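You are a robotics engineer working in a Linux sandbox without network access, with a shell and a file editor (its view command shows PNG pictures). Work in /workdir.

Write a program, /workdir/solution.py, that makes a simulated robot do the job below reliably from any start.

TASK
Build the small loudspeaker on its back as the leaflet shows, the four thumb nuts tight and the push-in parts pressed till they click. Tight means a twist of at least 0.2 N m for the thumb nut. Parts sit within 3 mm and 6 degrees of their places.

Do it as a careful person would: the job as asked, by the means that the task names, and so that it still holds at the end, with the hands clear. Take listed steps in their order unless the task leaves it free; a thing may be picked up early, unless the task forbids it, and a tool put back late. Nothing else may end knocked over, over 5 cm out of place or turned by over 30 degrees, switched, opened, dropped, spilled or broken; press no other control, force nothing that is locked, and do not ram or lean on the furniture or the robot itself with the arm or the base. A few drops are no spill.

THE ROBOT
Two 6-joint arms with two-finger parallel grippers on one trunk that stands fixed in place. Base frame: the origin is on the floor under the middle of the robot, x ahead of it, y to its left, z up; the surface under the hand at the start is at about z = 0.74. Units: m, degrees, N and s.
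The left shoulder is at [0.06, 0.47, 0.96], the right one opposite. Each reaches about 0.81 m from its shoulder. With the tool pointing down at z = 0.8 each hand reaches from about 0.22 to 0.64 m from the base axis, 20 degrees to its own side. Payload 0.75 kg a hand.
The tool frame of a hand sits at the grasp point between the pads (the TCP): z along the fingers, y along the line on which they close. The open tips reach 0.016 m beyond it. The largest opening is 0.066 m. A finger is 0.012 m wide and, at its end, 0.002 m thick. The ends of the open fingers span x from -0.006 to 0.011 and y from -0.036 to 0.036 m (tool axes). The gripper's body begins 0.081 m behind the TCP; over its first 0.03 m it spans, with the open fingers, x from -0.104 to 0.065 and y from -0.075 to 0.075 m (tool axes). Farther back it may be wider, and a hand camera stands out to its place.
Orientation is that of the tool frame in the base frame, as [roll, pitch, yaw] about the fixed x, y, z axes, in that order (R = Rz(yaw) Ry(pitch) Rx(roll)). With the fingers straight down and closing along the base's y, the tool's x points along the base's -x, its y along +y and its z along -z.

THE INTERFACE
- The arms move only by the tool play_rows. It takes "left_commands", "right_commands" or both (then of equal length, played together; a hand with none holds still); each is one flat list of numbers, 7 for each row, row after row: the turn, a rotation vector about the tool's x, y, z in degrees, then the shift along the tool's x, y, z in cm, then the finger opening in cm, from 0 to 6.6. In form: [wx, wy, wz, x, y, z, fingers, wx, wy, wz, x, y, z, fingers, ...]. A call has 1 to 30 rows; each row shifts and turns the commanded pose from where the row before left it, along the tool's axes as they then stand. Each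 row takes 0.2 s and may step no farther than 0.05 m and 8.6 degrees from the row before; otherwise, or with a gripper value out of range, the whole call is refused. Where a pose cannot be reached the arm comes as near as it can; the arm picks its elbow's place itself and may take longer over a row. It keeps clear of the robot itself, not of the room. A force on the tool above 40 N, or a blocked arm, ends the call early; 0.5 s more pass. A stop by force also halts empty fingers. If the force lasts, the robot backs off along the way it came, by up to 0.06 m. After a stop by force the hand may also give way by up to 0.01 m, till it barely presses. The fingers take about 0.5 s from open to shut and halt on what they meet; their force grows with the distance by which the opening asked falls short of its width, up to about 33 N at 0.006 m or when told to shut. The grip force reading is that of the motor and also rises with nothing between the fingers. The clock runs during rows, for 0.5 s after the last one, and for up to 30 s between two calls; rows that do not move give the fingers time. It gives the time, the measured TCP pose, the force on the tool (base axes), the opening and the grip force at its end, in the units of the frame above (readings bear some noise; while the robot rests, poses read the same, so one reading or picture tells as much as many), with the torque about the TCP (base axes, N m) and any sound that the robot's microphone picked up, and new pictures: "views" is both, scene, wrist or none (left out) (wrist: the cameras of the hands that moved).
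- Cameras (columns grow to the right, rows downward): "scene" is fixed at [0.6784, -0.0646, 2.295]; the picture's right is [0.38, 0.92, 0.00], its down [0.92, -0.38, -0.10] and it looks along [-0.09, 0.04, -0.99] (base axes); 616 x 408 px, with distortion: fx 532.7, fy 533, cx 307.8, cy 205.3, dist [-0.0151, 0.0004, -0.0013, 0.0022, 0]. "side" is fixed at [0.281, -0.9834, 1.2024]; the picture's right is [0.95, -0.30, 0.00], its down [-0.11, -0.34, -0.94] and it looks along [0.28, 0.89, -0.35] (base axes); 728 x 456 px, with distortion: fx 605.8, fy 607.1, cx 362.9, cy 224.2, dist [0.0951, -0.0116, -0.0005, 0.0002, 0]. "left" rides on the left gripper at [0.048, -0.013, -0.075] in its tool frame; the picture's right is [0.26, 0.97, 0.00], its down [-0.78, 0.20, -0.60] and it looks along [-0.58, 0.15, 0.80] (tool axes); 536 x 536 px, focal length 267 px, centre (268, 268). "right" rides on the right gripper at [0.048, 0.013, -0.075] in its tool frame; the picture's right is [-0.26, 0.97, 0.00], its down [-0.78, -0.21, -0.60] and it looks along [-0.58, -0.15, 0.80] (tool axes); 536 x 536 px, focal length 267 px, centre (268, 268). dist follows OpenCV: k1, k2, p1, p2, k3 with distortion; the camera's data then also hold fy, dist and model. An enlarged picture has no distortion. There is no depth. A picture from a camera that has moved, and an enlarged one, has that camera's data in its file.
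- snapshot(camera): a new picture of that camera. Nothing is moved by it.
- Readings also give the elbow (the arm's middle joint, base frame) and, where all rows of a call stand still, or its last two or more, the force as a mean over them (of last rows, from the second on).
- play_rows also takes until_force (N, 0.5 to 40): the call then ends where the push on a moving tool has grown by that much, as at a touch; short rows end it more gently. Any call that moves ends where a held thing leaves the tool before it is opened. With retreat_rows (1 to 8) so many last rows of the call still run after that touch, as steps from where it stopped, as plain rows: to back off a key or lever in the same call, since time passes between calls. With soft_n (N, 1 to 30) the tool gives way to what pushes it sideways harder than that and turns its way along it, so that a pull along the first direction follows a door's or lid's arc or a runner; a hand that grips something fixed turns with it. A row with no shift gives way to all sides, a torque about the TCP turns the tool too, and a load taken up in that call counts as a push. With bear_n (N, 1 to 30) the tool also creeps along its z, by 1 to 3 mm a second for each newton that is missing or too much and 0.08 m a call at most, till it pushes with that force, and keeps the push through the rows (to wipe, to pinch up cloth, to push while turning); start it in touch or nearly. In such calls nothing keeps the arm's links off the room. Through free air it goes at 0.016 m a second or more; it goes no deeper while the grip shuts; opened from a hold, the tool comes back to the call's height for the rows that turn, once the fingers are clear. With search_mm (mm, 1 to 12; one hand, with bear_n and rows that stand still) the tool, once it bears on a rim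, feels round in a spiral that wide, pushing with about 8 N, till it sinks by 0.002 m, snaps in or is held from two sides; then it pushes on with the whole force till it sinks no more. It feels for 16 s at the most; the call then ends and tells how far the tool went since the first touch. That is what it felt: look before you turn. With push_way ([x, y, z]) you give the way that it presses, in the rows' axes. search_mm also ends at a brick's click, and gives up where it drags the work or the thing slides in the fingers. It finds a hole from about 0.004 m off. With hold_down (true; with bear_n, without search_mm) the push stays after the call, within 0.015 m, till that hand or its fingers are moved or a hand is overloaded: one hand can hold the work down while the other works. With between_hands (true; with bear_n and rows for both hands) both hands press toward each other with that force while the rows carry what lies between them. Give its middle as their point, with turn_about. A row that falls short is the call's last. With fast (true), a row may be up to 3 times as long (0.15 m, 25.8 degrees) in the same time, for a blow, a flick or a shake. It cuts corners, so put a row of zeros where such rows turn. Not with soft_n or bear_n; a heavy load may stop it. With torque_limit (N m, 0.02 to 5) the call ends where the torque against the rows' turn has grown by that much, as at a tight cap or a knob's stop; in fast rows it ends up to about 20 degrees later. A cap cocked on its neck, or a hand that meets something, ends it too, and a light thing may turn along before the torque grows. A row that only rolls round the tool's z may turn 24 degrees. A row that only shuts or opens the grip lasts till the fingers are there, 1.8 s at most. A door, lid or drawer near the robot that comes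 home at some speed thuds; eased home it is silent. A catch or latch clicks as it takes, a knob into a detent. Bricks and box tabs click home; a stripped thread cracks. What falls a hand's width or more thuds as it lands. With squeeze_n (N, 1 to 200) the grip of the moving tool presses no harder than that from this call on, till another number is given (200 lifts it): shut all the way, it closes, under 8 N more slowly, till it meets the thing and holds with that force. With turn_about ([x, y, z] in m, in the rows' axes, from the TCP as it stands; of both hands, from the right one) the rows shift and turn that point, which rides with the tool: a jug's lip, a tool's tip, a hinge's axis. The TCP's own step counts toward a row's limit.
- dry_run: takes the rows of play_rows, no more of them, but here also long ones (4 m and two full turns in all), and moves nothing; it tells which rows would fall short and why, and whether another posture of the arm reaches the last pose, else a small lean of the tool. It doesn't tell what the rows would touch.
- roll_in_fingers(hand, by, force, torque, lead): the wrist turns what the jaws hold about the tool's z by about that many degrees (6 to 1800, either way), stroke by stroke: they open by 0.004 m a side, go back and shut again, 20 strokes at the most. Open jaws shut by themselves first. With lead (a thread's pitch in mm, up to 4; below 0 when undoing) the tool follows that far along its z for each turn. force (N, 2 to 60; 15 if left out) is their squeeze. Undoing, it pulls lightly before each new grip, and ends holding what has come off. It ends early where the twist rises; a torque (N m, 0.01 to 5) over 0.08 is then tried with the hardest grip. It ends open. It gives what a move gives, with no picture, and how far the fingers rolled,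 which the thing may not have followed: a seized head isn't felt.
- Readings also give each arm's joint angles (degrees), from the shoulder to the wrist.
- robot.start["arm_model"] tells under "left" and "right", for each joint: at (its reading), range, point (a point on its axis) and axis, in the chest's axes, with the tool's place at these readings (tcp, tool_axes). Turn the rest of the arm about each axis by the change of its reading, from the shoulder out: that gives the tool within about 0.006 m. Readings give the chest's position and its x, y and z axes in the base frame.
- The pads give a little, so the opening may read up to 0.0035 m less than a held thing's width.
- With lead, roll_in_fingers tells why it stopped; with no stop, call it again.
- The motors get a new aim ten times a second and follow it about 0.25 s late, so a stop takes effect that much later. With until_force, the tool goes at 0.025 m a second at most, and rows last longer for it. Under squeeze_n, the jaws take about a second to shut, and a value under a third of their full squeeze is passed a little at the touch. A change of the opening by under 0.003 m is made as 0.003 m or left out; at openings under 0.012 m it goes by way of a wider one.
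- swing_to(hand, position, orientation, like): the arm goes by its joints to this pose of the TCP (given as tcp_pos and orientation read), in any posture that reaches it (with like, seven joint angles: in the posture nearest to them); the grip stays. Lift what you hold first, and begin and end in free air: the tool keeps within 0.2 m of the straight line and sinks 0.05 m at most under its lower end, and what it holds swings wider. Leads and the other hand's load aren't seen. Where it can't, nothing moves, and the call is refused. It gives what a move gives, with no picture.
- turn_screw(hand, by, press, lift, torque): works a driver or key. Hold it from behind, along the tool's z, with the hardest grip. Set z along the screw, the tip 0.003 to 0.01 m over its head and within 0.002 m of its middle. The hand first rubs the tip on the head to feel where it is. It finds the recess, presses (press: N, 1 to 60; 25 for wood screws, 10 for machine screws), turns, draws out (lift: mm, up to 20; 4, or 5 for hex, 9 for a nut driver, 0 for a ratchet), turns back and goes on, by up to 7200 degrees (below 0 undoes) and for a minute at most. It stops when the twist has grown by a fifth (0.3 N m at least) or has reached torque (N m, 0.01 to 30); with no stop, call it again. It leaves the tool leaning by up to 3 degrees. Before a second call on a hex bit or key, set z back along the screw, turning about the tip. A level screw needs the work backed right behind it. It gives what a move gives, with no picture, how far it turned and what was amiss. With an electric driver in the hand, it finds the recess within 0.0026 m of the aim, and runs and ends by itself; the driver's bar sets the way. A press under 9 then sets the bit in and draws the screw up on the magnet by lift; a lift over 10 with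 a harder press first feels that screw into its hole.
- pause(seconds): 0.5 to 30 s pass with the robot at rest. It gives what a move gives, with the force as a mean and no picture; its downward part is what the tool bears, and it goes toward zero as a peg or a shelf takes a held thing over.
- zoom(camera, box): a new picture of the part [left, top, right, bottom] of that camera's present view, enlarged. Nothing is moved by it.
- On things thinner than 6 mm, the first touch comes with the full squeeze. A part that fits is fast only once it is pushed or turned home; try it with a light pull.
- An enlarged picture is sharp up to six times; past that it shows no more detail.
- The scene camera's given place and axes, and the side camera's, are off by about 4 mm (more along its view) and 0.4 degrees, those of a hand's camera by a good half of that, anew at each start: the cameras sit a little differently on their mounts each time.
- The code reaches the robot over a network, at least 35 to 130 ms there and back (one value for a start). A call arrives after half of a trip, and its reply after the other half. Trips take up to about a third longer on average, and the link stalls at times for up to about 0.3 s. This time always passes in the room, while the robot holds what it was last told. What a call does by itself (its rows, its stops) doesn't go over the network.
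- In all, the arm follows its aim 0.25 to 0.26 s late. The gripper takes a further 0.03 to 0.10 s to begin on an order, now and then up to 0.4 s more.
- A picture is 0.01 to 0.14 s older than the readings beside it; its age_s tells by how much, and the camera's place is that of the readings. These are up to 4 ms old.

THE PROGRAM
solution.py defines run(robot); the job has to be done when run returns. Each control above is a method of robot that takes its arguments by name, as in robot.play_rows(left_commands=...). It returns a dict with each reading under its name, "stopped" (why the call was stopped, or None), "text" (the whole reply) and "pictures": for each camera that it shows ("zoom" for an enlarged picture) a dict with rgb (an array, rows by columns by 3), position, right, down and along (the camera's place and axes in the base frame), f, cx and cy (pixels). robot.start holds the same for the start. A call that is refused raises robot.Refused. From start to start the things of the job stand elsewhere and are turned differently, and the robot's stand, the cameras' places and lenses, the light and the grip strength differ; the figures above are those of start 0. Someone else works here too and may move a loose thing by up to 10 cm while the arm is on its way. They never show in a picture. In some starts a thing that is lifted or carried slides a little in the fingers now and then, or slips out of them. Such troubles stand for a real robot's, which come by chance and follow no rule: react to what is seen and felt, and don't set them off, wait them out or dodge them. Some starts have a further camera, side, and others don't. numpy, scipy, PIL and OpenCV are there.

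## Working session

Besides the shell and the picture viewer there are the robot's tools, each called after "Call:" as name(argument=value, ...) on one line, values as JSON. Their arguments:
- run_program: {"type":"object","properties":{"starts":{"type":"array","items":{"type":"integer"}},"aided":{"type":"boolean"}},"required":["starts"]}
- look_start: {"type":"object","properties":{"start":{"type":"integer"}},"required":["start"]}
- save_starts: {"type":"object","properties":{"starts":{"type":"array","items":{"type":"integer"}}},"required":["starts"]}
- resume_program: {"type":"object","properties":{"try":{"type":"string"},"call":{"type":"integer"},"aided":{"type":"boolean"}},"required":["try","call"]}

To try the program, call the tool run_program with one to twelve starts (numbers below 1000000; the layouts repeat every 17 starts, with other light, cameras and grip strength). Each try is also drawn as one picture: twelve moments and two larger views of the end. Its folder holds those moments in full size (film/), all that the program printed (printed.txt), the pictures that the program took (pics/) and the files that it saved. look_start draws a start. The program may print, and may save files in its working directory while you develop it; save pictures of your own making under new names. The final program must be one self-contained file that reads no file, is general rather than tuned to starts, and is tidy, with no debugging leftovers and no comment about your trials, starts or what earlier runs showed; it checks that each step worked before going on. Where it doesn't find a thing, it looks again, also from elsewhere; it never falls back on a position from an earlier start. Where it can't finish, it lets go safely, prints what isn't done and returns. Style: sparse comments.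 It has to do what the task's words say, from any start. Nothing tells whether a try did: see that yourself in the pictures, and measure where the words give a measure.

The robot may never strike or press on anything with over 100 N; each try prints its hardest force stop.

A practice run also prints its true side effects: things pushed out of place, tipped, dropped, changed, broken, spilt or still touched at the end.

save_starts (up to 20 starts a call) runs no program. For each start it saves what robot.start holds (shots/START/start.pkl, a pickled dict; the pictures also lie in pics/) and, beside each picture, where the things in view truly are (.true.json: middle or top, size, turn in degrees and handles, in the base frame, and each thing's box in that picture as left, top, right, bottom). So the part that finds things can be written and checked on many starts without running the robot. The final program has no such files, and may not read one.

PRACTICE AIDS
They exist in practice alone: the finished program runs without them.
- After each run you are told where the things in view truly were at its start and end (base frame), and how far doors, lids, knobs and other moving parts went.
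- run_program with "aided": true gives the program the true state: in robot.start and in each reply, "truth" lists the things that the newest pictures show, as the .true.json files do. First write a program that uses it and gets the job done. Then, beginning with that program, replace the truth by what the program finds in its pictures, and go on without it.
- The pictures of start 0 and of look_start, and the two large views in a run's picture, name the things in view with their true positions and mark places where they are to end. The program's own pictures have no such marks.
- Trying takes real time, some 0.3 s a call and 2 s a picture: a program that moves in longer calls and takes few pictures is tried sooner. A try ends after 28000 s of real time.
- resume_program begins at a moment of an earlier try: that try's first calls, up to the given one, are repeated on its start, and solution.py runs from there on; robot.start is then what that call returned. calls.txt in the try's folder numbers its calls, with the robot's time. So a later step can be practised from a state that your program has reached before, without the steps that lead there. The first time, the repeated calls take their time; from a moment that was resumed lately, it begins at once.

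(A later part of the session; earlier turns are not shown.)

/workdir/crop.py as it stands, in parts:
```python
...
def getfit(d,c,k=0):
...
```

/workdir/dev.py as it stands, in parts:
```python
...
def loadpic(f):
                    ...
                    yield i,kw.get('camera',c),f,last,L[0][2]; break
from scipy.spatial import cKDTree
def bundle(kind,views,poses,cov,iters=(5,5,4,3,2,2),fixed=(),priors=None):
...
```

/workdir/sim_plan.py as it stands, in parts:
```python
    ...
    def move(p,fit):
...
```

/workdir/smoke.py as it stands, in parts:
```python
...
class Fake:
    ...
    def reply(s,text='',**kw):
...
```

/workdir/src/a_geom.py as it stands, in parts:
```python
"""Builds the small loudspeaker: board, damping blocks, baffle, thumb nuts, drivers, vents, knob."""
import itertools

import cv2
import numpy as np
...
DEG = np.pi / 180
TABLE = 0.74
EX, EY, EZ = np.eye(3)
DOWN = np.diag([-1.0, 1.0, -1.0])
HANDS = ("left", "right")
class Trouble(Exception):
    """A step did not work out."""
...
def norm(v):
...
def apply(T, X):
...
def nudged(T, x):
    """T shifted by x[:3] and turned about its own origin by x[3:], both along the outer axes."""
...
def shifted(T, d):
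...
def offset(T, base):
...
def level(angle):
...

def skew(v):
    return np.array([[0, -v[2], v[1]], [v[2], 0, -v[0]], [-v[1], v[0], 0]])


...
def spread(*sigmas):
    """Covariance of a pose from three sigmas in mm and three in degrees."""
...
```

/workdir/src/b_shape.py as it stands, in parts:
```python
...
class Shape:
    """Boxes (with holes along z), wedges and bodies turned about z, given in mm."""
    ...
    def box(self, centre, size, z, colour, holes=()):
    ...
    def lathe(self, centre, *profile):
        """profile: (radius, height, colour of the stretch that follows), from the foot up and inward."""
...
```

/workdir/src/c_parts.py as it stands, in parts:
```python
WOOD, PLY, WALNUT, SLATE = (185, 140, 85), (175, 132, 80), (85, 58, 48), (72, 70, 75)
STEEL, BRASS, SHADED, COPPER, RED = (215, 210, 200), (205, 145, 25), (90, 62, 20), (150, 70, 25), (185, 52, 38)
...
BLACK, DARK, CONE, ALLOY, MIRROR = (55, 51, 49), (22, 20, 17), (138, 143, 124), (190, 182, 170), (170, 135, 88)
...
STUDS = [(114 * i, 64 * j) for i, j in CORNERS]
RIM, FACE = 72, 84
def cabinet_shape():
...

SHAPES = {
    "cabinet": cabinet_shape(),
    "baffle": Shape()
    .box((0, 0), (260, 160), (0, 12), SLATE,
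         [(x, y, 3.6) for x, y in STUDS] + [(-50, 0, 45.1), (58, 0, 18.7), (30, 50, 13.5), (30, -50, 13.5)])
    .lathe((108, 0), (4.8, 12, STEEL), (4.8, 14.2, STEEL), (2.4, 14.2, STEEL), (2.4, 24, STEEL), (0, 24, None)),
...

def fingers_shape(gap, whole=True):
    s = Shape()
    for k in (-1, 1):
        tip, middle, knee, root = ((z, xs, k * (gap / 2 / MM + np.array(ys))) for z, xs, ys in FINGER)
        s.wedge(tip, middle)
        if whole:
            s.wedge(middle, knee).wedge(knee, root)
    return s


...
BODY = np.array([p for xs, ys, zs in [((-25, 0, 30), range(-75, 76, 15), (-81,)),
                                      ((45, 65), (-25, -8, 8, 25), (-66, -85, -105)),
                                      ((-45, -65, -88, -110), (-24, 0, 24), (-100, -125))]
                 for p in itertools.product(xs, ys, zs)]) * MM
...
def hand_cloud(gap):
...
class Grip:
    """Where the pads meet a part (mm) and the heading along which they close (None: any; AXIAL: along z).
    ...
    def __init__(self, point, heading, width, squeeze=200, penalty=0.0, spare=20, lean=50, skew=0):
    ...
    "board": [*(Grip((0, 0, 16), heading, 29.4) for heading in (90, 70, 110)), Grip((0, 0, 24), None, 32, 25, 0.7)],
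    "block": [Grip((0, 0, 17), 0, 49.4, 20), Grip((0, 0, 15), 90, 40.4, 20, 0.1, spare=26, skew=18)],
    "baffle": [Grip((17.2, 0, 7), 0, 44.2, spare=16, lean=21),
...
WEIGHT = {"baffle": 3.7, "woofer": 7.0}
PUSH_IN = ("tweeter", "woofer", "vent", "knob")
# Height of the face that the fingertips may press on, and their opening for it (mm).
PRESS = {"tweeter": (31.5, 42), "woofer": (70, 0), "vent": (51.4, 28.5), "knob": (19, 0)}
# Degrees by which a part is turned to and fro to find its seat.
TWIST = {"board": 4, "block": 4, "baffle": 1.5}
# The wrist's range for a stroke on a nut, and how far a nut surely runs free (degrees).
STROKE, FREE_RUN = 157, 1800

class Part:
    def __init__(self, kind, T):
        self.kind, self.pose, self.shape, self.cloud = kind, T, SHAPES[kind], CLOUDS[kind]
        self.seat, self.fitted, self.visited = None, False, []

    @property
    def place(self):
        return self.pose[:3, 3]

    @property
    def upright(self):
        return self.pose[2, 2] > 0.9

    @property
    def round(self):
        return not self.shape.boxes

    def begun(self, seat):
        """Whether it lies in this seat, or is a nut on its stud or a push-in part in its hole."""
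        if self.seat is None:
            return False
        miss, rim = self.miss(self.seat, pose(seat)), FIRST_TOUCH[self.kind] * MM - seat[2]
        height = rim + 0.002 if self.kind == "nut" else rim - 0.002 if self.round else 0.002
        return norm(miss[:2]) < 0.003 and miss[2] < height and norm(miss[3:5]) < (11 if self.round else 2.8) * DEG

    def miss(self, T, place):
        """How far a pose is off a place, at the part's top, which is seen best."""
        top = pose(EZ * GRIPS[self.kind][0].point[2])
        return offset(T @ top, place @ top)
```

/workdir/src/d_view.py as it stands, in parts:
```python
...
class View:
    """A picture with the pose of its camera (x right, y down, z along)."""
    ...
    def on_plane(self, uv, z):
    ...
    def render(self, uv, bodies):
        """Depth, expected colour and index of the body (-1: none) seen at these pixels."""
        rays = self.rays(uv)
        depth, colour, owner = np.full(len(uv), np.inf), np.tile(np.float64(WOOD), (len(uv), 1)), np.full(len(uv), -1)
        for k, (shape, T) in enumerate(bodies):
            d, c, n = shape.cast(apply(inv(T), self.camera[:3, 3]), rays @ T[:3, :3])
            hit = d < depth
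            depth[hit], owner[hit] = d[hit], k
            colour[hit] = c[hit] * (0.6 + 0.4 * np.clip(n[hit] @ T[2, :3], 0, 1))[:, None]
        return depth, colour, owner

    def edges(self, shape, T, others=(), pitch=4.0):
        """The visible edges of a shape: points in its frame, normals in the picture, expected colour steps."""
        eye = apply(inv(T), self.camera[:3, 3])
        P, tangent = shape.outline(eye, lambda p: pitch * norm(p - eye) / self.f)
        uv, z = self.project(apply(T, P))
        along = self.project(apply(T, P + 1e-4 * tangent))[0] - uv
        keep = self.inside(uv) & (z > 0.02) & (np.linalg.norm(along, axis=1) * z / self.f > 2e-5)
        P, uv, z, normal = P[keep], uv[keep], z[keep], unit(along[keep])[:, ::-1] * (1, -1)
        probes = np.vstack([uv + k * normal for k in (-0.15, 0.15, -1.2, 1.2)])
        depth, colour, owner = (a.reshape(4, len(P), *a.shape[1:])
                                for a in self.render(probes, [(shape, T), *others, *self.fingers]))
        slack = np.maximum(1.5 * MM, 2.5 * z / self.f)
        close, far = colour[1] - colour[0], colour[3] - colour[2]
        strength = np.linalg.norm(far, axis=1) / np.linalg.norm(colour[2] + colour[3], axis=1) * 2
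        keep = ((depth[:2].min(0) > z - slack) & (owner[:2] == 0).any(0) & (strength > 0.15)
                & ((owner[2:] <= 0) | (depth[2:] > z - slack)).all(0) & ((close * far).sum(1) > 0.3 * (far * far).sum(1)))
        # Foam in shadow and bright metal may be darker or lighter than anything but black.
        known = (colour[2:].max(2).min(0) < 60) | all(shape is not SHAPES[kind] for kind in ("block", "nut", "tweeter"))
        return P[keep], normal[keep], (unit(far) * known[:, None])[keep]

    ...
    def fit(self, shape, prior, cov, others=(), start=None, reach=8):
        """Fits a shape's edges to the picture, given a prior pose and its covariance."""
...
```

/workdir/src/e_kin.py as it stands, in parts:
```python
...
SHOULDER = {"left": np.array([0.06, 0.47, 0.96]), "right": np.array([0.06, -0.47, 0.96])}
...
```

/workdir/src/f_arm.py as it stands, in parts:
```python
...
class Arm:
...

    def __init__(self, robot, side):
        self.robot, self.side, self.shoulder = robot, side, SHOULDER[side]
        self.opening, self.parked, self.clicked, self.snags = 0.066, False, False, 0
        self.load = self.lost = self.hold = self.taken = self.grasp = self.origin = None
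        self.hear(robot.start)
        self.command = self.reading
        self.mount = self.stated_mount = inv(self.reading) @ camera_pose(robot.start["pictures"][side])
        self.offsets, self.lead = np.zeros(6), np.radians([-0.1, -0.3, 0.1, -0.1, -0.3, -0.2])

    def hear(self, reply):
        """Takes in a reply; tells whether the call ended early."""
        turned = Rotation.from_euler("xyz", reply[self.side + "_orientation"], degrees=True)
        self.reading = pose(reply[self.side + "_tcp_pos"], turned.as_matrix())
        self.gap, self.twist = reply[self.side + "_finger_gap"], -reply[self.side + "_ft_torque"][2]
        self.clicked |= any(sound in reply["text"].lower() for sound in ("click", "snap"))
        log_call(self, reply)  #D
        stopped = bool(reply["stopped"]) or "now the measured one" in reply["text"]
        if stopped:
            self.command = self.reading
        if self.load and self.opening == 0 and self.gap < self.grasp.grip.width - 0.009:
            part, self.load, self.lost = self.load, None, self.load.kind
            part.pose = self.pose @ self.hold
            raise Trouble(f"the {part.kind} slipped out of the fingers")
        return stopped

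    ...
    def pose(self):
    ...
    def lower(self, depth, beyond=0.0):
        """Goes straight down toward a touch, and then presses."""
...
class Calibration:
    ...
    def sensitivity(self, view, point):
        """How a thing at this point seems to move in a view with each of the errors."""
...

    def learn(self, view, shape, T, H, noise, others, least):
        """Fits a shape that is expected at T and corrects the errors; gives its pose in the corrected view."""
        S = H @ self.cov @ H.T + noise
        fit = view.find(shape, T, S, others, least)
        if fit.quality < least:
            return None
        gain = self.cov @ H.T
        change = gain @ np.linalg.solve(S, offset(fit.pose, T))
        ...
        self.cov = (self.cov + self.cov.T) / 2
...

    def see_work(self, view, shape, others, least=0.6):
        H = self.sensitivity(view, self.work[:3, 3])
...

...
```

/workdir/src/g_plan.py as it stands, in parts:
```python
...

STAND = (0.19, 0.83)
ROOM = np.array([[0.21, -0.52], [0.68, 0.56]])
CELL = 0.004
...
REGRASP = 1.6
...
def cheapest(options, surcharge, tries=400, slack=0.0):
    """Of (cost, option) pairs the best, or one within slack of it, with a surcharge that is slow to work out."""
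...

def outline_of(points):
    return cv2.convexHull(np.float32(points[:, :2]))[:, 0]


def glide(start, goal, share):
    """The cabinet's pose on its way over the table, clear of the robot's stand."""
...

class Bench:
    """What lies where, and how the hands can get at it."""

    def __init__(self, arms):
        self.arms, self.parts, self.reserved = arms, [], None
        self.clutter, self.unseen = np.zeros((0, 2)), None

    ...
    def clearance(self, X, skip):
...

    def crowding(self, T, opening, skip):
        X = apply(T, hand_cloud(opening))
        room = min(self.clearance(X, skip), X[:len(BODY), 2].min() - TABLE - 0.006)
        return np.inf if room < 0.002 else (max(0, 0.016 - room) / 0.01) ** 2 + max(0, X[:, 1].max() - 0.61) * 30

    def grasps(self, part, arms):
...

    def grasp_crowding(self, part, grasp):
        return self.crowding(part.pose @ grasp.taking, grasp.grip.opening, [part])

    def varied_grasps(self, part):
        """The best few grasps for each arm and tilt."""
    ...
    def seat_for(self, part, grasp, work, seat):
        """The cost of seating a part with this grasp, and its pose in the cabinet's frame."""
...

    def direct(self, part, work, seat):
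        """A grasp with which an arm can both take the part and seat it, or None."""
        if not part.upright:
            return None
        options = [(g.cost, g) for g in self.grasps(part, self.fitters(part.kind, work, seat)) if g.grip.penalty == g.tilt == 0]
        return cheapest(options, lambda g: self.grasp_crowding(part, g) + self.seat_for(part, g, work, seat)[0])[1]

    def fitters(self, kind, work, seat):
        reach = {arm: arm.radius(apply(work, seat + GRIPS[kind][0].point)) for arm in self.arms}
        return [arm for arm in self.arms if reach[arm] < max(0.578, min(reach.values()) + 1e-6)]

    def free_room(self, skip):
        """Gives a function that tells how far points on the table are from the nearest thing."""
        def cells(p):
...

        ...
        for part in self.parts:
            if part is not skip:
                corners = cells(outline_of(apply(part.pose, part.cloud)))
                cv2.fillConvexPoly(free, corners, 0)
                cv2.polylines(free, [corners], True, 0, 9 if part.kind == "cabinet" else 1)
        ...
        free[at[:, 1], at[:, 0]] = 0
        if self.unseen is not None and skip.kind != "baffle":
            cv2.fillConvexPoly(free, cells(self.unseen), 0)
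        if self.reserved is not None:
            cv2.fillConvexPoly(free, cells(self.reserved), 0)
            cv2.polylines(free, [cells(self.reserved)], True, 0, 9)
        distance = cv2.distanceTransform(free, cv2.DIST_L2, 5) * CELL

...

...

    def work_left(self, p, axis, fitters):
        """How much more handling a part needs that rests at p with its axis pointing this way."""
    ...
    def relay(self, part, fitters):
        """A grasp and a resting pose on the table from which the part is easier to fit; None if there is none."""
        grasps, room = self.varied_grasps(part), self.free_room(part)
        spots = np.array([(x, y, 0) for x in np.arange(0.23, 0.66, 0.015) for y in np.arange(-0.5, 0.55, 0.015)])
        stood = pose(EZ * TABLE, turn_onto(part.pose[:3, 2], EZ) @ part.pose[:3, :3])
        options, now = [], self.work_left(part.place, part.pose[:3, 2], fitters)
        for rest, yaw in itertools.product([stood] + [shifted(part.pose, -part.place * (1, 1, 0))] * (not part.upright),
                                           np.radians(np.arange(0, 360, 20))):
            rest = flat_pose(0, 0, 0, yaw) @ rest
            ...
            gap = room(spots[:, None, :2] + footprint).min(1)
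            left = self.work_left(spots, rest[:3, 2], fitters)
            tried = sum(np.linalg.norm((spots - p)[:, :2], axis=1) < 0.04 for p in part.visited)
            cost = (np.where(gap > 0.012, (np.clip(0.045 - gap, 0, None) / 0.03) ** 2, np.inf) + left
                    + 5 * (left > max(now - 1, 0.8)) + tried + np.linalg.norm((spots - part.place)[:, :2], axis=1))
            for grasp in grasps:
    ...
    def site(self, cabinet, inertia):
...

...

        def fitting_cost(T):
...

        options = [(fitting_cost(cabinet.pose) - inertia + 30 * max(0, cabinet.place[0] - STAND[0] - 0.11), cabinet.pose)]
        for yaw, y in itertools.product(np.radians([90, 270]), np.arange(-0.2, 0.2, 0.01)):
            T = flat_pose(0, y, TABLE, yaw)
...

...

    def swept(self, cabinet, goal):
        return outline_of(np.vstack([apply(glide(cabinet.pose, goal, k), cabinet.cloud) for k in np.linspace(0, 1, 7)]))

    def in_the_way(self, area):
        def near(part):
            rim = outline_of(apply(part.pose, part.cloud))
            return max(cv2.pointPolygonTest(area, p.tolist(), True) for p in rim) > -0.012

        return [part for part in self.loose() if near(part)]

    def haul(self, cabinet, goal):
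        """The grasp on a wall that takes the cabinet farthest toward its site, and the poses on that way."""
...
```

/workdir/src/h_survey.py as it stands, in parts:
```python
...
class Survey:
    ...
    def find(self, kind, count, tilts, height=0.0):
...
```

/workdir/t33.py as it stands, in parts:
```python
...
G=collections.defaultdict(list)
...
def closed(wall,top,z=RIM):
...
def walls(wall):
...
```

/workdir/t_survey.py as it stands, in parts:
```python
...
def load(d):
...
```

View /tmp/m.png

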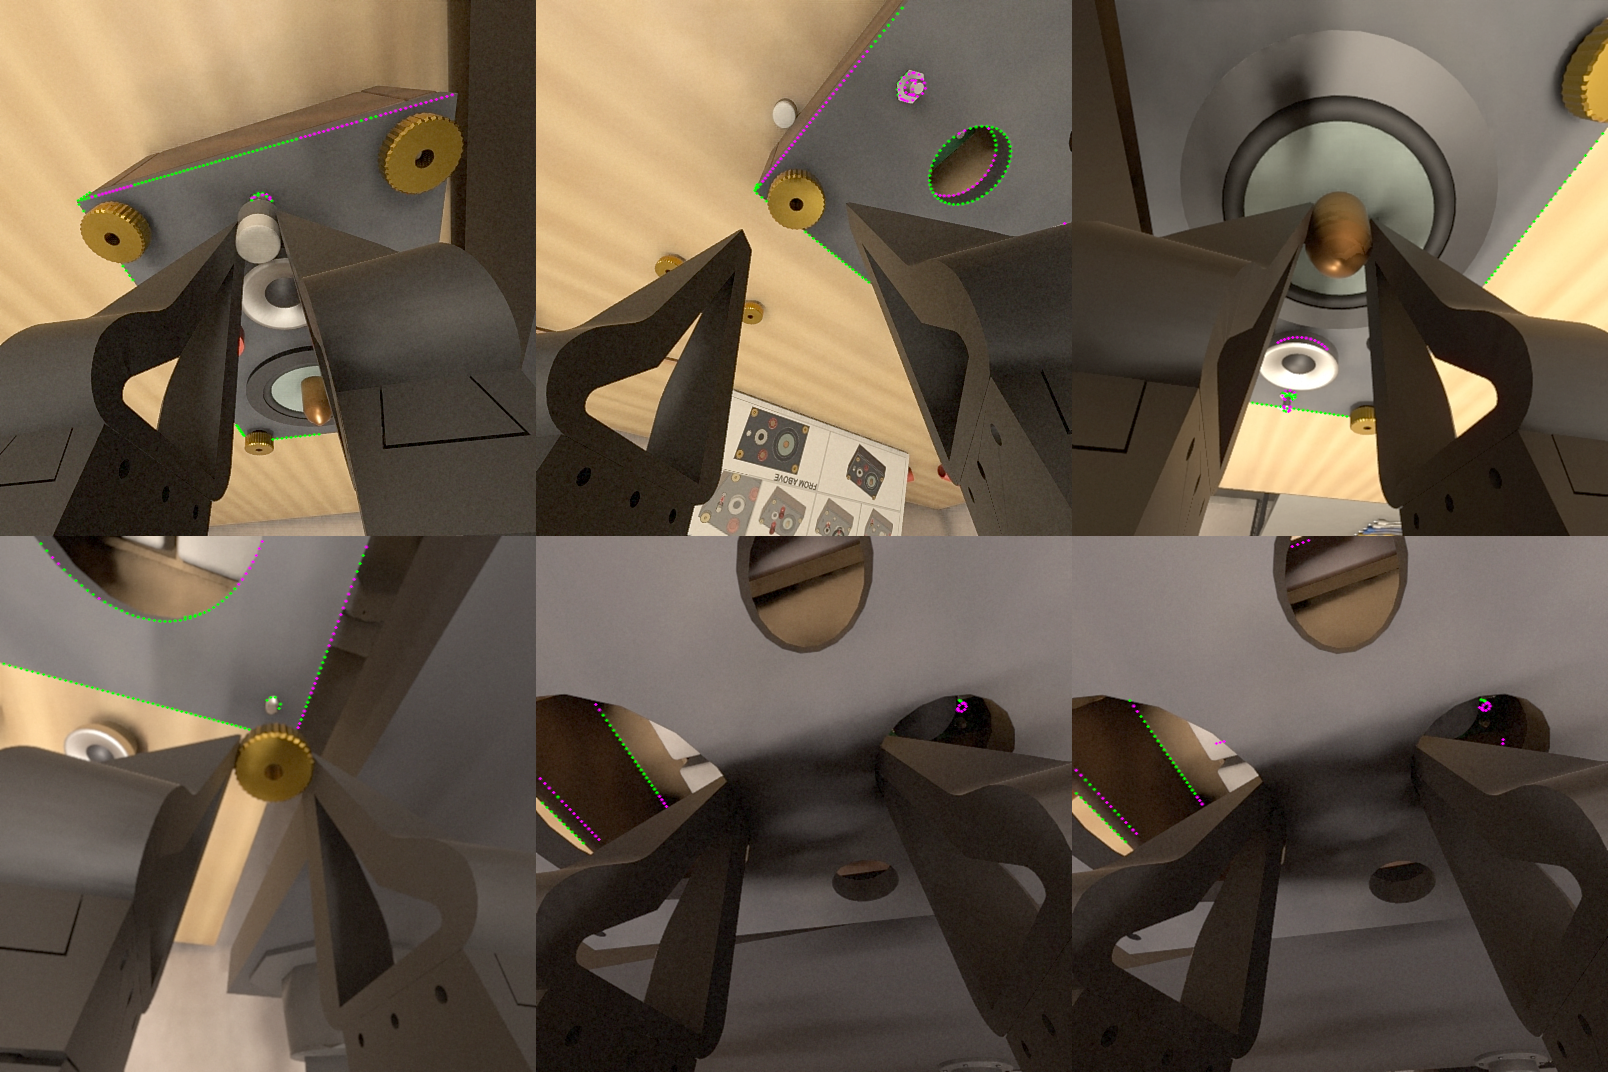

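```bash
cd /workdir; python3 - <<'EOF'
s=open('src/d_view.py').read()
s=s.replace('''        # Foam in shadow and bright metal may be darker or lighter than anything but black.
        known = (colour[2:].max(2).min(0) < 60) | all(shape is not SHAPES[kind] for kind in ("block", "nut", "tweeter"))
''','''        # Foam in shadow and bright metal may be darker or lighter than anything but black, and so may the baffle's sides.
        known = (colour[2:].max(2).min(0) < 60) | all(shape is not SHAPES[kind] for kind in ("block", "nut", "tweeter"))
        if AGN and shape is SHAPES["baffle"]:
            known = colour[2:].max((0, 2)) > 100
''')
open('/tmp/d_view2.py','w').write(s)
EOF
cat > t35.py <<'EOF'
exec(open('/workdir/dev.py').read())
exec(open('/tmp/d_view2.py').read())
exec(open('/workdir/t33.py').read().split('cov=spread')[0].split('\n',1)[1])
cov=spread(1.2,1.2,1.2,.4,.4,.4); View.render=render1
V={'closed':(0,closed(SLATE,DARK)),'closedA':(1,closed(SLATE,DARK)),'wallsA':(1,walls(SLATE))}
rng=np.random.default_rng(0)
for key in sorted(G):
    if key[0]=='cabinet': continue
    L=G[key]; L=L[::max(1,len(L)//14)]
    R=collections.defaultdict(list); W=collections.defaultdict(list); D=collections.defaultdict(list)
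    for F in L:
        v=View(loadpic(F['file']),F['camera']); v.fingers=[(fingers_shape(F['gap']),F['tool'])]
        wrong=nudged(F['pose'],np.r_[level(rng.uniform(0,6.3))*.012,0,0,rng.normal()*.03])
        for name,(AGN,cab) in V.items():
            oth=[(cab if k=='cabinet' else SHAPES[k],T) for k,T in F['others']]
            f=v.fit(SHAPES[F['kind']],F['prior'],cov,oth,start=F['pose'],reach=4)
            R[name].append(f.quality); D[name].append(norm(offset(f.pose,F['pose'])[:3])*1000)
            g=v.fit(SHAPES[F['kind']],wrong,cov,oth)
            if norm(offset(g.pose,f.pose)[:3])>.004: W[name].append(g.quality)
    print(key,len(L),*(f'\n   {n} {np.percentile(q,[0,20,50])} d{np.percentile(D[n],[50,100])} wrong {np.percentile(W[n],[50,80,100])}' for n,q in R.items()))
EOF
time python3 t35.py
```

```text
('baffle', 'knob') 8 
   closed [0.66 0.71 0.76] d[0.3  0.53] wrong [0.22 0.27 0.29] 
   closedA [0.84 0.88 0.94] d[0.24 0.54] wrong [0.22 0.3  0.34] 
   wallsA [0.84 0.88 0.94] d[0.24 0.57] wrong [0.22 0.3  0.32]
('baffle', 'none') 18 
   closed [0.54 0.76 0.79] d[0.05 0.23] wrong [0.09 0.14 0.28] 
   closedA [0.8  0.86 0.89] d[0.05 0.39] wrong [0.12 0.18 0.27] 
   wallsA [0.77 0.79 0.81] d[0.03 0.36] wrong [0.1  0.18 0.21]
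('baffle', 'nut') 15 
   closed [0.76 0.81 0.87] d[0.18 0.45] wrong [0.1  0.2  0.42] 
   closedA [0.77 0.87 0.96] d[0.17 0.4 ] wrong [0.14 0.22 0.44] 
   wallsA [0.77 0.83 0.91] d[0.16 0.51] wrong [0.1  0.22 0.47]
('baffle', 'tweeter') 15 
   closed [0.78 0.82 0.84] d[0.06 0.26] wrong [0.16 0.21 0.31] 
   closedA [0.87 0.88 0.89] d[0.06 0.27] wrong [0.19 0.22 0.34] 
   wallsA [0.79 0.82 0.83] d[0.06 0.25] wrong [0.19 0.24 0.38]
('baffle', 'vent') 16 
   closed [0.81 0.96 0.98] d[0.14 0.71] wrong [0.24 0.46 0.55] 
   closedA [0.61 0.94 0.96] d[0.13 0.74] wrong [0.27 0.39 0.57] 
   wallsA [0.58 0.86 0.94] d[0.13 0.56] wrong [0.26 0.39 0.56]
('baffle', 'woofer') 16 
   closed [0.72 0.77 0.86] d[0.34 1.01] wrong [0.28 0.41 0.61] 
   closedA [0.72 0.77 0.87] d[0.34 1.01] wrong [0.31 0.45 0.68] 
   wallsA [0.72 0.77 0.87] d[0.34 1.01] wrong [0.31 0.44 0.68]
real	0m57.322s
user	0m54.992s
sys	0m1.426s
```

```bash
cd /workdir; for k in board baffle tweeter woofer vent knob; do echo "== $k"; for d in runs/02[5-9]* runs/030*; do grep -h "FED $k\|WIGGLED $k\|SEARCHED $k" $d/log.txt 2>/dev/null | awk '{printf "%s%.1f ", substr($2,1,1), $4} END{if(NR)printf "| "}'; done | cut -c1-900; echo; done
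```

```text
== board
F3.6 F0.3 | F1.6 F0.3 | F2.3 F-0.0 | F2.3 F0.1 | F2.6 F-0.2 | F2.2 F-0.2 | F7.9 W0.0 F-0.3 | F1.9 F0.6 | F3.0 F0.3 | F3.0 F0.1 | F3.3 F-0.2 | F8.7 W1.1 F-0.8 | 

== baffle
F12.2 F1.1 | F12.9 F0.8 | F21.0 W20.9 W11.1 F2.1 W0.9 | F21.0 W20.5 W14.7 F1.7 | F20.1 W19.3 W9.6 F1.3 | F23.6 W23.6 W22.7 S20.4 F22.6 W22.6 W22.6 S21.5 F23.1 W22.7 W22.2 S20.7 F22.4 W22.4 W22.4 S22.1 F22.6 W22.2 W20.7 S20.0 F20.7 W20.7 W20.3 S18.4 F21.2 W21.3 W20.8 S19.7 F21.0 W20.9 W20.4 S18.7 F21.6 W21.4 W19.6 S16.9 F21.5 W20.9 W19.9 S16.3 F20.2 W19.7 W19.6 S17.5 F20.9 W20.8 W20.5 S19.8 F22.3 W21.1 W20.8 S18.5 F20.9 W20.6 W18.9 S16.3 F21.0 W20.9 W19.9 S18.5 F20.2 W20.2 W19.9 S19.0 F20.8 W20.6 W19.7 S16.3 F20.5 W19.8 W18.4 S18.3 F20.6 W20.6 W20.2 S18.8 F20.6 W20.7 W20.5 S19.4 | F17.6 W7.7 F2.4 W0.6 | F12.2 F0.1 | F17.2 W6.8 F2.3 W1.1 | F12.9 F1.9 | F17.8 W11.9 F4.8 W0.9 | F20.5 W10.4 F1.2 | 

== tweeter
F18.2 W12.3 | F17.3 | F20.5 W19.7 W15.0 | F18.1 W11.5 | F16.7 | F18.9 W11.6 | F18.5 W12.3 | F15.8 | F18.4 W18.3 W10.4 | F16.0 | 

== woofer
F4.6 | F4.4 | F3.5 | F5.3 W1.3 | F4.6 | F4.7 | F6.4 W1.6 | F7.1 W1.2 | F4.5 | F4.6 | 

== vent
F38.0 | F38.5 F36.9 | F36.8 | F37.6 | F37.5 | F39.2 W33.3 | F38.0 F37.8 | F38.0 | 

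== knob
F5.6 | F5.7 | 
```

```bash
cd /workdir; python3 - <<'EOF'
import re
def sub(f,a,b,n=1):
    s=open(f).read(); assert s.count(a)>=1,(f,a); assert n!=1 or s.count(a)==1,(f,a,s.count(a)); open(f,'w').write(s.replace(a,b))
A,C,D,F,G,H,J,Z=['src/%s.py'%n for n in('a_geom','c_parts','d_view','f_arm','g_plan','h_survey','j_job','z_debug')]
sub(A,'import itertools\n','import itertools\nimport re\n')
sub(A,'from scipy.spatial import','from scipy.optimize import linprog\nfrom scipy.spatial import')
sub(A,'TABLE = 0.74\n','TABLE = 0.74\nSTAND = (0.19, 0.83)  # the front and the top of the robot\'s stand\n')
sub(G,'STAND = (0.19, 0.83)\n','')
# parts
sub(C,'''SHAPES = {
    "cabinet": cabinet_shape(),
''','''def covered_shape():
    """The cabinet as it looks under the baffle: of one colour with the baffle's sides, and dark within."""
    s = Shape().box((0, 0), (260, 160), (0, RIM - 0.1), SLATE).box((0, 0), (236, 136), (RIM - 1, RIM), DARK)
    for stud in STUDS:
        s.lathe(stud, (2.4, 71.6, STEEL), (2.4, 90, STEEL), (0, 91, None))
    return s


SHAPES = {
    "cabinet": cabinet_shape(),
    "covered": covered_shape(),
''')
sub(C,'}\n\n\n\ndef fingers_shape','}\n\n\ndef fingers_shape')
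sub(C,'''PUSH_IN = ("tweeter", "woofer", "vent", "knob")
# Height of the face that the fingertips may press on, and their opening for it (mm).
PRESS = {"tweeter"''','''# The parts that click in: height of the face that the fingertips may press on, and their opening for it (mm).
PUSH_IN = {"board": (25, 0), "tweeter"''')
sub(C,'''# The wrist's range for a stroke on a nut, and how far a nut surely runs free (degrees).
STROKE, FREE_RUN = 157, 1800''','''# Degrees by which a seated part may seem to lean.
SLANT = {"board": 3.5, "block": 5.5, "baffle": 2.8}
# The wrist's range for a stroke on a nut, how far a nut surely runs free and how far in all (degrees).
STROKE, FREE_RUN, THREAD = 157, 1800, 2180''')
sub(C,'Grip((0, 0, 17), 0, 49.4, 20)','Grip((0, 0, 18.5), 0, 49.4, 20)')
sub(C,'return self.pose[2, 2] > 0.9','return self.pose[2, 2] > 0.7')
sub(C,'''    def begun(self, seat):''','''    @property
    def slant(self):
        return SLANT.get(self.kind, 9) * DEG

    @property
    def footprint(self):
        return outline_of(apply(self.pose, self.cloud))

    def begun(self, seat):''')
sub(C,'''        height = rim + 0.002 if self.kind == "nut" else rim - 0.002 if self.round else 0.002
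        return norm(miss[:2]) < 0.003 and miss[2] < height and norm(miss[3:5]) < (11 if self.round else 2.8) * DEG''',
'''        height = rim + 0.002 if self.kind == "nut" else rim - 0.002 if self.kind in PUSH_IN else 0.002
        return norm(miss[:2]) < 0.003 and miss[2] < height and norm(miss[3:5]) < 1.2 * self.slant''')
sub(G,'''def outline_of(points):
    return cv2.convexHull(np.float32(points[:, :2]))[:, 0]


''','')
sub(A,'''def skew(v):''','''def outline_of(points):
    return cv2.convexHull(np.float32(points[:, :2]))[:, 0]


def skew(v):''')
# view
sub(D,'''        return depth, colour, owner

    def edges''','''        depth[(owner < 0) & (self.on_plane(uv, TABLE)[:, 0] < STAND[0])] = 0  # edges against the stand don't count
        return depth, colour, owner

    def edges''')
sub(D,'''        # Foam in shadow and bright metal may be darker or lighter than anything but black.
        known = (colour[2:].max(2).min(0) < 60) | all(shape is not SHAPES[kind] for kind in ("block", "nut", "tweeter"))
''','''        # Foam and bright metal may be darker or lighter than anything but black, the baffle than anything but wood.
        known = (colour[2:].max(2).min(0) < 60) | all(shape is not SHAPES[kind] for kind in ("block", "nut", "tweeter"))
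        known &= (colour[2:].max((0, 2)) > 100) | (shape is not SHAPES["baffle"])
''')
# arm
sub(F,'''    def __init__(self, robot, side):
        self.robot, self.side, self.shoulder = robot, side, SHOULDER[side]
        self.opening, self.parked, self.clicked, self.snags = 0.066, False, False, 0''','''    def __init__(self, robot, side, sounds):
        self.robot, self.side, self.shoulder, self.sounds = robot, side, SHOULDER[side], sounds
        self.opening, self.parked, self.snags = 0.066, False, 0''')
sub(F,'''        self.clicked |= any(sound in reply["text"].lower() for sound in ("click", "snap"))
''','''        self.sounds += re.findall("click|snap|pop", " ".join(re.findall("heard.*", reply["text"].lower())))
''')
sub(F,'''            part, self.load, self.lost = self.load, None, self.load.kind
            part.pose = self.pose @ self.hold
            raise Trouble(f"the {part.kind} slipped out of the fingers")''','''            self.load, self.lost = None, self.load
            self.lost.pose = self.pose @ self.hold
            raise Trouble(f"the {self.lost.kind} slipped out of the fingers")''')
s=open(F).read()
a=s.index('    def learn(self, view, shape, T, H, noise'); b=s.index('        gain = self.cov @ H.T')
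s=s[:a]+'''    def learn(self, view, fit, T, H, S):
        """Corrects the errors by the fit of a thing that was expected at T; gives its pose in the corrected view."""
'''+s[b:]
a=s.index('    def see_work(self, view, shape, others, least=0.6)')
s=s[:a]+'''    def see_work(self, view, shape, others, doubts, least):
        """Seeks the work ever farther (mm, degrees) from where it was; a far fit has to be clearly the better one."""
        H = self.sensitivity(view, self.work[:3, 3])
        H[:, self.WORK] = np.eye(6)
        S, best = H @ self.cov @ H.T + spread(0.8, 0.8, 0.8, 0.25, 0.25, 0.25), None
        for shift, twist in doubts:
            if least < 0.82:
                loose = spread(shift, shift, 0, 0, 0, twist)
                fit = view.find(shape, self.work, S + loose, others)
                best = (fit, loose) if fit.quality > least else best
                least = max(least, 0.6, fit.quality + 0.1)
        if best is not None:
            self.cov[self.WORK, self.WORK] += best[1]
            return self.learn(view, best[0], self.work, H, S + best[1])

    def see_fingers(self, views):
        """Finds the camera's mount by the fingers, which alone are dark in all of these views."""
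        view, arm = views[-1], views[-1].arm
        view.rgb, view.fingers = np.max([other.rgb for other in views], axis=0), []
        H = self.sensitivity(view, arm.pose[:3, 3])
        H[:, self.SLOTS[arm.side][0]] = 0
        S = H @ self.cov @ H.T + spread(0.3, 0.2, 0.3, 0.05, 0.05, 0.05)
        fit = view.find(fingers_shape(arm.gap, False), arm.pose, S, (), 0.85)
        if fit.quality > 0.8:
            self.learn(view, fit, arm.pose, H, S)
'''
open(F,'w').write(s)
EOF
cat t30.py
```

```text
exec(open('/workdir/crop.py').read().split("if __name__")[0])
ims=[]
for a in sys.argv[1:]:
    d,k=a.split(':'); d='runs/'+d
    Fs=[f for f in pickle.load(open(d+'/fits.pkl','rb')) if f['kind']=='fingers']
    F=Fs[int(k)]; v,F=getfit(d,F['call']); v.fingers=[]
    sh=fingers_shape(F['gap'],False)
    P,nn,st=v.edges(sh,F['pose']); u=v.project(apply(F['pose'],P))[0]; pl,di=v.candidates(u,nn,st,3,.7); ok=((np.abs(pl)<1.2)*di).max(1)>.2
    c0=(u.min(0)+u.max(0))/2; s=3; 
    im=cv2.warpAffine((255*(v.rgb[:,:,::-1]/255)**.6).astype(np.uint8),np.array([[s,0,480-s*c0[0]],[0,s,200-s*c0[1]]]),(960,400),flags=cv2.INTER_CUBIC)
    for p,o in zip((u-c0)*s+(480,200),ok): cv2.circle(im,tuple(int(x) for x in p*16),20,(0,255,0) if o else (255,0,255),-1,cv2.LINE_AA,4)
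    ims.append(im)
sheet(ims,2)
```

```bash
cd /workdir; cat > t36.py <<'EOF'
exec(open('/workdir/crop.py').read().split("if __name__")[0])
ims=[]
for d in sorted(glob.glob('runs/030_*')):
    Fs=pickle.load(open(d+'/fits.pkl','rb'))
    for F in [f for f in Fs if f['kind']=='fingers'][:2]:
        calls=sorted({f['call'] for f in Fs if f['kind']=='cabinet' and f['gap'] is not None and f['call']>=F['call']-1})[:4]
        vs=[getfit(d,c)[0] for c in calls]; v,_=getfit(d,F['call']); v.fingers=[]
        v.rgb=np.max([x.rgb for x in vs],axis=0); sh=fingers_shape(F['gap'],False)
        f=v.find(sh,F['prior'],spread(2,2,2.5,.25,.25,.25),(),.85)
        print(d[-2:],'q %.2f -> %.2f'%(F['quality'],f.quality),offset(F['pose'],F['prior'])[:3]@F['prior'][:3,:3]*1000,offset(f.pose,F['pose'])[:3]@F['prior'][:3,:3]*1000)
EOF
python3 t36.py
```

```text
68 q 1.00 -> 1.00 [0.65 1.11 0.43] [0.01 0.01 0.  ]
68 q 0.97 -> 1.00 [-1.74 -0.75  1.53] [-0.    0.01  0.01]
69 q 1.00 -> 1.00 [ 1.18  0.02 -1.14] [-0.   -0.01  0.05]
69 q 0.96 -> 1.00 [-1.92  0.33  1.82] [-0.03  0.03  0.07]
70 q 0.94 -> 1.00 [-1.63 -1.44  1.84] [ 0.04 -0.   -0.12]
70 q 0.99 -> 1.00 [-1.04  0.25  0.14] [-0.01  0.01  0.06]
71 q 0.99 -> 1.00 [-1.35  0.16  2.5 ] [ 0.02 -0.04 -0.1 ]
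71 q 0.98 -> 1.00 [-2.75 -1.72  0.07] [-0.    0.01  0.03]
72 q 1.00 -> 1.00 [ 0.12 -0.77 -2.07] [ 0.   -0.    0.03]
72 q 0.97 -> 1.00 [ 1.05  0.13 -2.78] [ 0.02  0.01 -0.05]
73 q 0.87 -> 1.00 [ 0.22 -2.2  -3.11] [-2.34  2.95  7.93]
73 q 1.00 -> 1.00 [-1.39  1.04 -2.67] [-0.    0.    0.04]
74 q 0.93 -> 1.00 [ 0.89 -0.58 -1.21] [ 0.01  0.01 -0.  ]
74 q 0.96 -> 1.00 [-0.93  0.47 -3.38] [ 0.02  0.05 -0.04]
75 q 0.91 -> 1.00 [-1.58  2.29 -0.54] [ 0.03  0.01 -0.04]
75 q 0.99 -> 1.00 [ 1.45 -0.04 -0.91] [ 0.    0.02 -0.01]
76 q 0.94 -> 1.00 [ 2.9  -1.53 -0.12] [-0.   -0.01  0.02]
76 q 0.98 -> 1.00 [-3.06 -2.23  2.06] [ 0.01 -0.01 -0.03]
78 q 1.00 -> 1.00 [-3.01  1.87  4.38] [ 0.02  0.   -0.03]
78 q 0.99 -> 1.00 [ 0.6  -4.07 -2.68] [ 0.02  0.01 -0.03]
80 q 0.93 -> 1.00 [-0.52  2.89 -1.8 ] [ 0.01 -0.01 -0.05]
80 q 0.92 -> 1.00 [ 3.61 -1.8   0.11] [-0.   -0.01  0.02]
82 q 1.00 -> 1.00 [ 1.28 -1.78 -0.07] [-0.01 -0.    0.02]
82 q 0.93 -> 1.00 [-1.82 -1.28  0.33] [ 0.06  0.02 -0.16]
```

```bash
cd /workdir; cat > ed.py <<'EOF'
def sub(f,a,b,n=1):
    s=open(f).read(); assert s.count(a)>=1,(f,a); assert n!=1 or s.count(a)==1,(f,a,s.count(a)); open(f,'w').write(s.replace(a,b))
def between(f,a,b,new):
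    s=open(f).read(); i=s.index(a); j=s.index(b,i+1) if b else len(s); open(f,'w').write(s[:i]+new+s[j:])
A,B,C,D,F,G,H,J,Z=['/workdir/src/%s.py'%n for n in('a_geom','b_shape','c_parts','d_view','f_arm','g_plan','h_survey','j_job','z_debug')]
EOF
python3 - <<'EOF'
from ed import *
sub(F,'''arm.pose, S, (), 0.85)
        if fit.quality > 0.8:''','''arm.pose, S, (), 0.95)
        if fit.quality > 0.85:''')
# ---- plan
sub(G,'self.arms, self.parts, self.reserved = arms, [], None','self.arms, self.parts, self.reserved = arms, [], []')
sub(G,'''    def crowding(self, T, opening, skip):
        X = apply(T, hand_cloud(opening))
        room = min(self.clearance(X, skip), X[:len(BODY), 2].min() - TABLE - 0.006)
        return np.inf if room < 0.002 else (max(0, 0.016 - room) / 0.01) ** 2 + max(0, X[:, 1].max() - 0.61) * 30
''','''    def crowding(self, T, opening, skip, least=0.002):
        X = apply(T, hand_cloud(opening))
        room = min(self.clearance(X, skip), X[:len(BODY), 2].min() - TABLE - 0.006)
        cost = (max(0, 0.016 - room) / 0.01) ** 2 + (max(0, 0.007 - room) / 0.003) ** 2
        return np.inf if room < least else cost + max(0, X[:, 1].max() - 0.61) * 30
''')
sub(G,'''    def grasp_crowding(self, part, grasp):
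        return self.crowding(part.pose @ grasp.taking, grasp.grip.opening, [part])
''','''    def grasp_crowding(self, part, grasp, least=0.002):
        return self.crowding(part.pose @ grasp.taking, grasp.grip.opening, [part], least)
''')
between(G,'    def direct(self, part, work, seat):','    def fitters(','''    def direct(self, part, work, seat):
        """A grasp with which an arm can both take the part and seat it, or None; less choosy after each move."""
        if not part.upright:
            return None
        least, lean = 0.002 if part.visited or part.seat is not None else 0.006, 0.4 * (len(part.visited) > 2)
        grasps = self.grasps(part, self.fitters(part.kind, work, seat))
        options = [(g.cost, g) for g in grasps if g.grip.penalty == 0 and abs(g.tilt) <= lean * (part.kind == "baffle")]
        return cheapest(options, lambda g: self.grasp_crowding(part, g, least) + self.seat_for(part, g, work, seat)[0])[1]

''')
sub(G,'''    def free_room(self, skip):
        """Gives a function that tells how far points on the table are from the nearest thing."""''','''    def free_room(self, skip):
        """Gives a function that tells how far points on the table are from the nearest thing but these."""''')
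sub(G,'''            if part is not skip:
                corners = cells(outline_of(apply(part.pose, part.cloud)))
''','''            if part not in skip:
                corners = cells(part.footprint)
''')
sub(G,'''        if self.unseen is not None and skip.kind != "baffle":
            cv2.fillConvexPoly(free, cells(self.unseen), 0)
        if self.reserved is not None:
            cv2.fillConvexPoly(free, cells(self.reserved), 0)
            cv2.polylines(free, [cells(self.reserved)], True, 0, 9)
''','''        if self.unseen is not None and skip[0].kind != "baffle":
            cv2.fillConvexPoly(free, cells(self.unseen), 0)
        for area in self.reserved:
            cv2.fillConvexPoly(free, cells(area), 0)
            cv2.polylines(free, [cells(area)], True, 0, 9)
''')
sub(G,'''        """A grasp and a resting pose on the table from which the part is easier to fit; None if there is none."""
        grasps, room = self.varied_grasps(part), self.free_room(part)
''','''        """A grasp and a resting pose on the table from which the part is easier to fit; None if there is none.

        The baffle may be given a place that has to be cleared first.
        """
        movable = [p for p in self.loose() if part.kind == "baffle" and p is not part]
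        grasps, room, bare = self.varied_grasps(part), self.free_room([part]), self.free_room([part, *movable])
''')
sub(G,'''        for rest, yaw in itertools.product([stood] + [shifted(part.pose, -part.place * (1, 1, 0))] * (not part.upright),
                                           np.radians(np.arange(0, 360, 20))):''','''        lying = shifted(part.pose, np.r_[-part.place[:2], TABLE - apply(part.pose, part.cloud)[:, 2].min()])
        for rest, yaw in itertools.product([stood] + [lying] * (not part.upright), np.radians(np.arange(0, 360, 20))):''')
sub(G,'''            left = self.work_left(spots, rest[:3, 2], fitters)
''','''            covered = sum((np.abs((p.place - spots) @ rest[:3, :2]) < part.cloud[:, :2].max(0) + p.cloud[:, :2].max() + 0.016)
                          .all(1) for p in movable) * (gap <= 0.012)
            if movable:
                gap = np.where(covered, bare(spots[:, None, :2] + footprint).min(1), gap)
            left = self.work_left(spots, rest[:3, 2], fitters)
''')
sub(G,'''np.inf) + left
                    + 5 *''','''np.inf) + left + REGRASP * covered
                    + 5 *''')
sub(G,'''        options = [(fitting_cost(cabinet.pose) - inertia + 30 * max(0, cabinet.place[0] - STAND[0] - 0.11), cabinet.pose)]
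''','''        staying = 30 * max(0, cabinet.place[0] - STAND[0] - 0.11) + 20 * cramped(cabinet) - inertia
        options = [(fitting_cost(cabinet.pose) + staying, cabinet.pose)]
''')
sub(G,'''class Bench:''','''def cramped(cabinet):
    """Whether the cabinet is so near the robot's stand that the baffle might come down on that."""
    return cabinet.footprint[:, 0].min() < STAND[0] + 0.003


class Bench:''')
between(G,'    def swept(self, cabinet, goal):','    def haul(','''    def swept(self, cabinet, goal):
        way = [apply(glide(cabinet.pose, goal, k), cabinet.cloud) for k in np.linspace(0, 1, 7)]
        return outline_of(np.vstack([*way, apply(goal, cabinet.cloud * (1.09, 1.15, 1))]))

    def in_the_way(self, area):
        return [part for part in self.loose()
                if max(cv2.pointPolygonTest(area, p.tolist(), True) for p in part.footprint) > -0.012]

''')
EOF
grep -n "crowding" src/g_plan.py | head -20
```

```text
71:    def crowding(self, T, opening, skip, least=0.002):
100:    def grasp_crowding(self, part, grasp, least=0.002):
101:        return self.crowding(part.pose @ grasp.taking, grasp.grip.opening, [part], least)
109:                grasp.cost += self.grasp_crowding(part, grasp)
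127:        return cheapest(options(), lambda S: min(2, 0.3 * self.crowding(work @ S @ grasp.tool, grasp.grip.opening, skip)))
136:        return cheapest(options, lambda g: self.grasp_crowding(part, g, least) + self.seat_for(part, g, work, seat)[0])[1]
222:            crowding = cheapest([(g.cost, g) for g in useful],
223:                                lambda g: self.crowding(rest @ g.taking, g.grip.opening, [part]), 12)[0]
224:            return min(3, 0.3 * crowding)
230:                cost += self.crowding(rest @ grasp.tool, grasp.grip.opening, [part])
288:        return cheapest(options, lambda o: max(self.crowding(T @ o[0].tool, 0.03, [cabinet]) for T in o[1][::2]))[1]
```

```bash
cd /workdir; for f in src/*.py; do n=$(diff $f src_old4/$(basename $f) | grep -c '^[<>]'); echo "$f $n"; done; diff src_old4/g_plan.py src/g_plan.py | grep '^>' | cut -c1-170
```

```text
src/a_geom.py 7
src/b_shape.py 0
src/c_parts.py 37
src/d_view.py 4
src/e_kin.py 0
src/f_arm.py 52
src/g_plan.py 74
src/h_survey.py 0
src/j_job.py 0
src/z_debug.py 0
> def cramped(cabinet):
>     """Whether the cabinet is so near the robot's stand that the baffle might come down on that."""
>     return cabinet.footprint[:, 0].min() < STAND[0] + 0.003
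> 
> 
>         self.arms, self.parts, self.reserved = arms, [], []
>     def crowding(self, T, opening, skip, least=0.002):
>         cost = (max(0, 0.016 - room) / 0.01) ** 2 + (max(0, 0.007 - room) / 0.003) ** 2
>         return np.inf if room < least else cost + max(0, X[:, 1].max() - 0.61) * 30
>     def grasp_crowding(self, part, grasp, least=0.002):
>         return self.crowding(part.pose @ grasp.taking, grasp.grip.opening, [part], least)
>         """A grasp with which an arm can both take the part and seat it, or None; less choosy after each move."""
>         least, lean = 0.002 if part.visited or part.seat is not None else 0.006, 0.4 * (len(part.visited) > 2)
>         grasps = self.grasps(part, self.fitters(part.kind, work, seat))
>         options = [(g.cost, g) for g in grasps if g.grip.penalty == 0 and abs(g.tilt) <= lean * (part.kind == "baffle")]
>         return cheapest(options, lambda g: self.grasp_crowding(part, g, least) + self.seat_for(part, g, work, seat)[0])[1]
>         """Gives a function that tells how far points on the table are from the nearest thing but these."""
>             if part not in skip:
>                 corners = cells(part.footprint)
>         if self.unseen is not None and skip[0].kind != "baffle":
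>         for area in self.reserved:
>             cv2.fillConvexPoly(free, cells(area), 0)
>             cv2.polylines(free, [cells(area)], True, 0, 9)
>         """A grasp and a resting pose on the table from which the part is easier to fit; None if there is none.
> 
>         The baffle may be given a place that has to be cleared first.
>         """
>         movable = [p for p in self.loose() if part.kind == "baffle" and p is not part]
>         grasps, room, bare = self.varied_grasps(part), self.free_room([part]), self.free_room([part, *movable])
>         lying = shifted(part.pose, np.r_[-part.place[:2], TABLE - apply(part.pose, part.cloud)[:, 2].min()])
>         for rest, yaw in itertools.product([stood] + [lying] * (not part.upright), np.radians(np.arange(0, 360, 20))):
>             covered = sum((np.abs((p.place - spots) @ rest[:3, :2]) < part.cloud[:, :2].max(0) + p.cloud[:, :2].max() + 0.016)
>                           .all(1) for p in movable) * (gap <= 0.012)
>             if movable:
>                 gap = np.where(covered, bare(spots[:, None, :2] + footprint).min(1), gap)
>             cost = (np.where(gap > 0.012, (np.clip(0.045 - gap, 0, None) / 0.03) ** 2, np.inf) + left + REGRASP * covered
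>         staying = 30 * max(0, cabinet.place[0] - STAND[0] - 0.11) + 20 * cramped(cabinet) - inertia
>         options = [(fitting_cost(cabinet.pose) + staying, cabinet.pose)]
>         way = [apply(glide(cabinet.pose, goal, k), cabinet.cloud) for k in np.linspace(0, 1, 7)]
>         return outline_of(np.vstack([*way, apply(goal, cabinet.cloud * (1.09, 1.15, 1))]))
>         return [part for part in self.loose()
>                 if max(cv2.pointPolygonTest(area, p.tolist(), True) for p in part.footprint) > -0.012]
```

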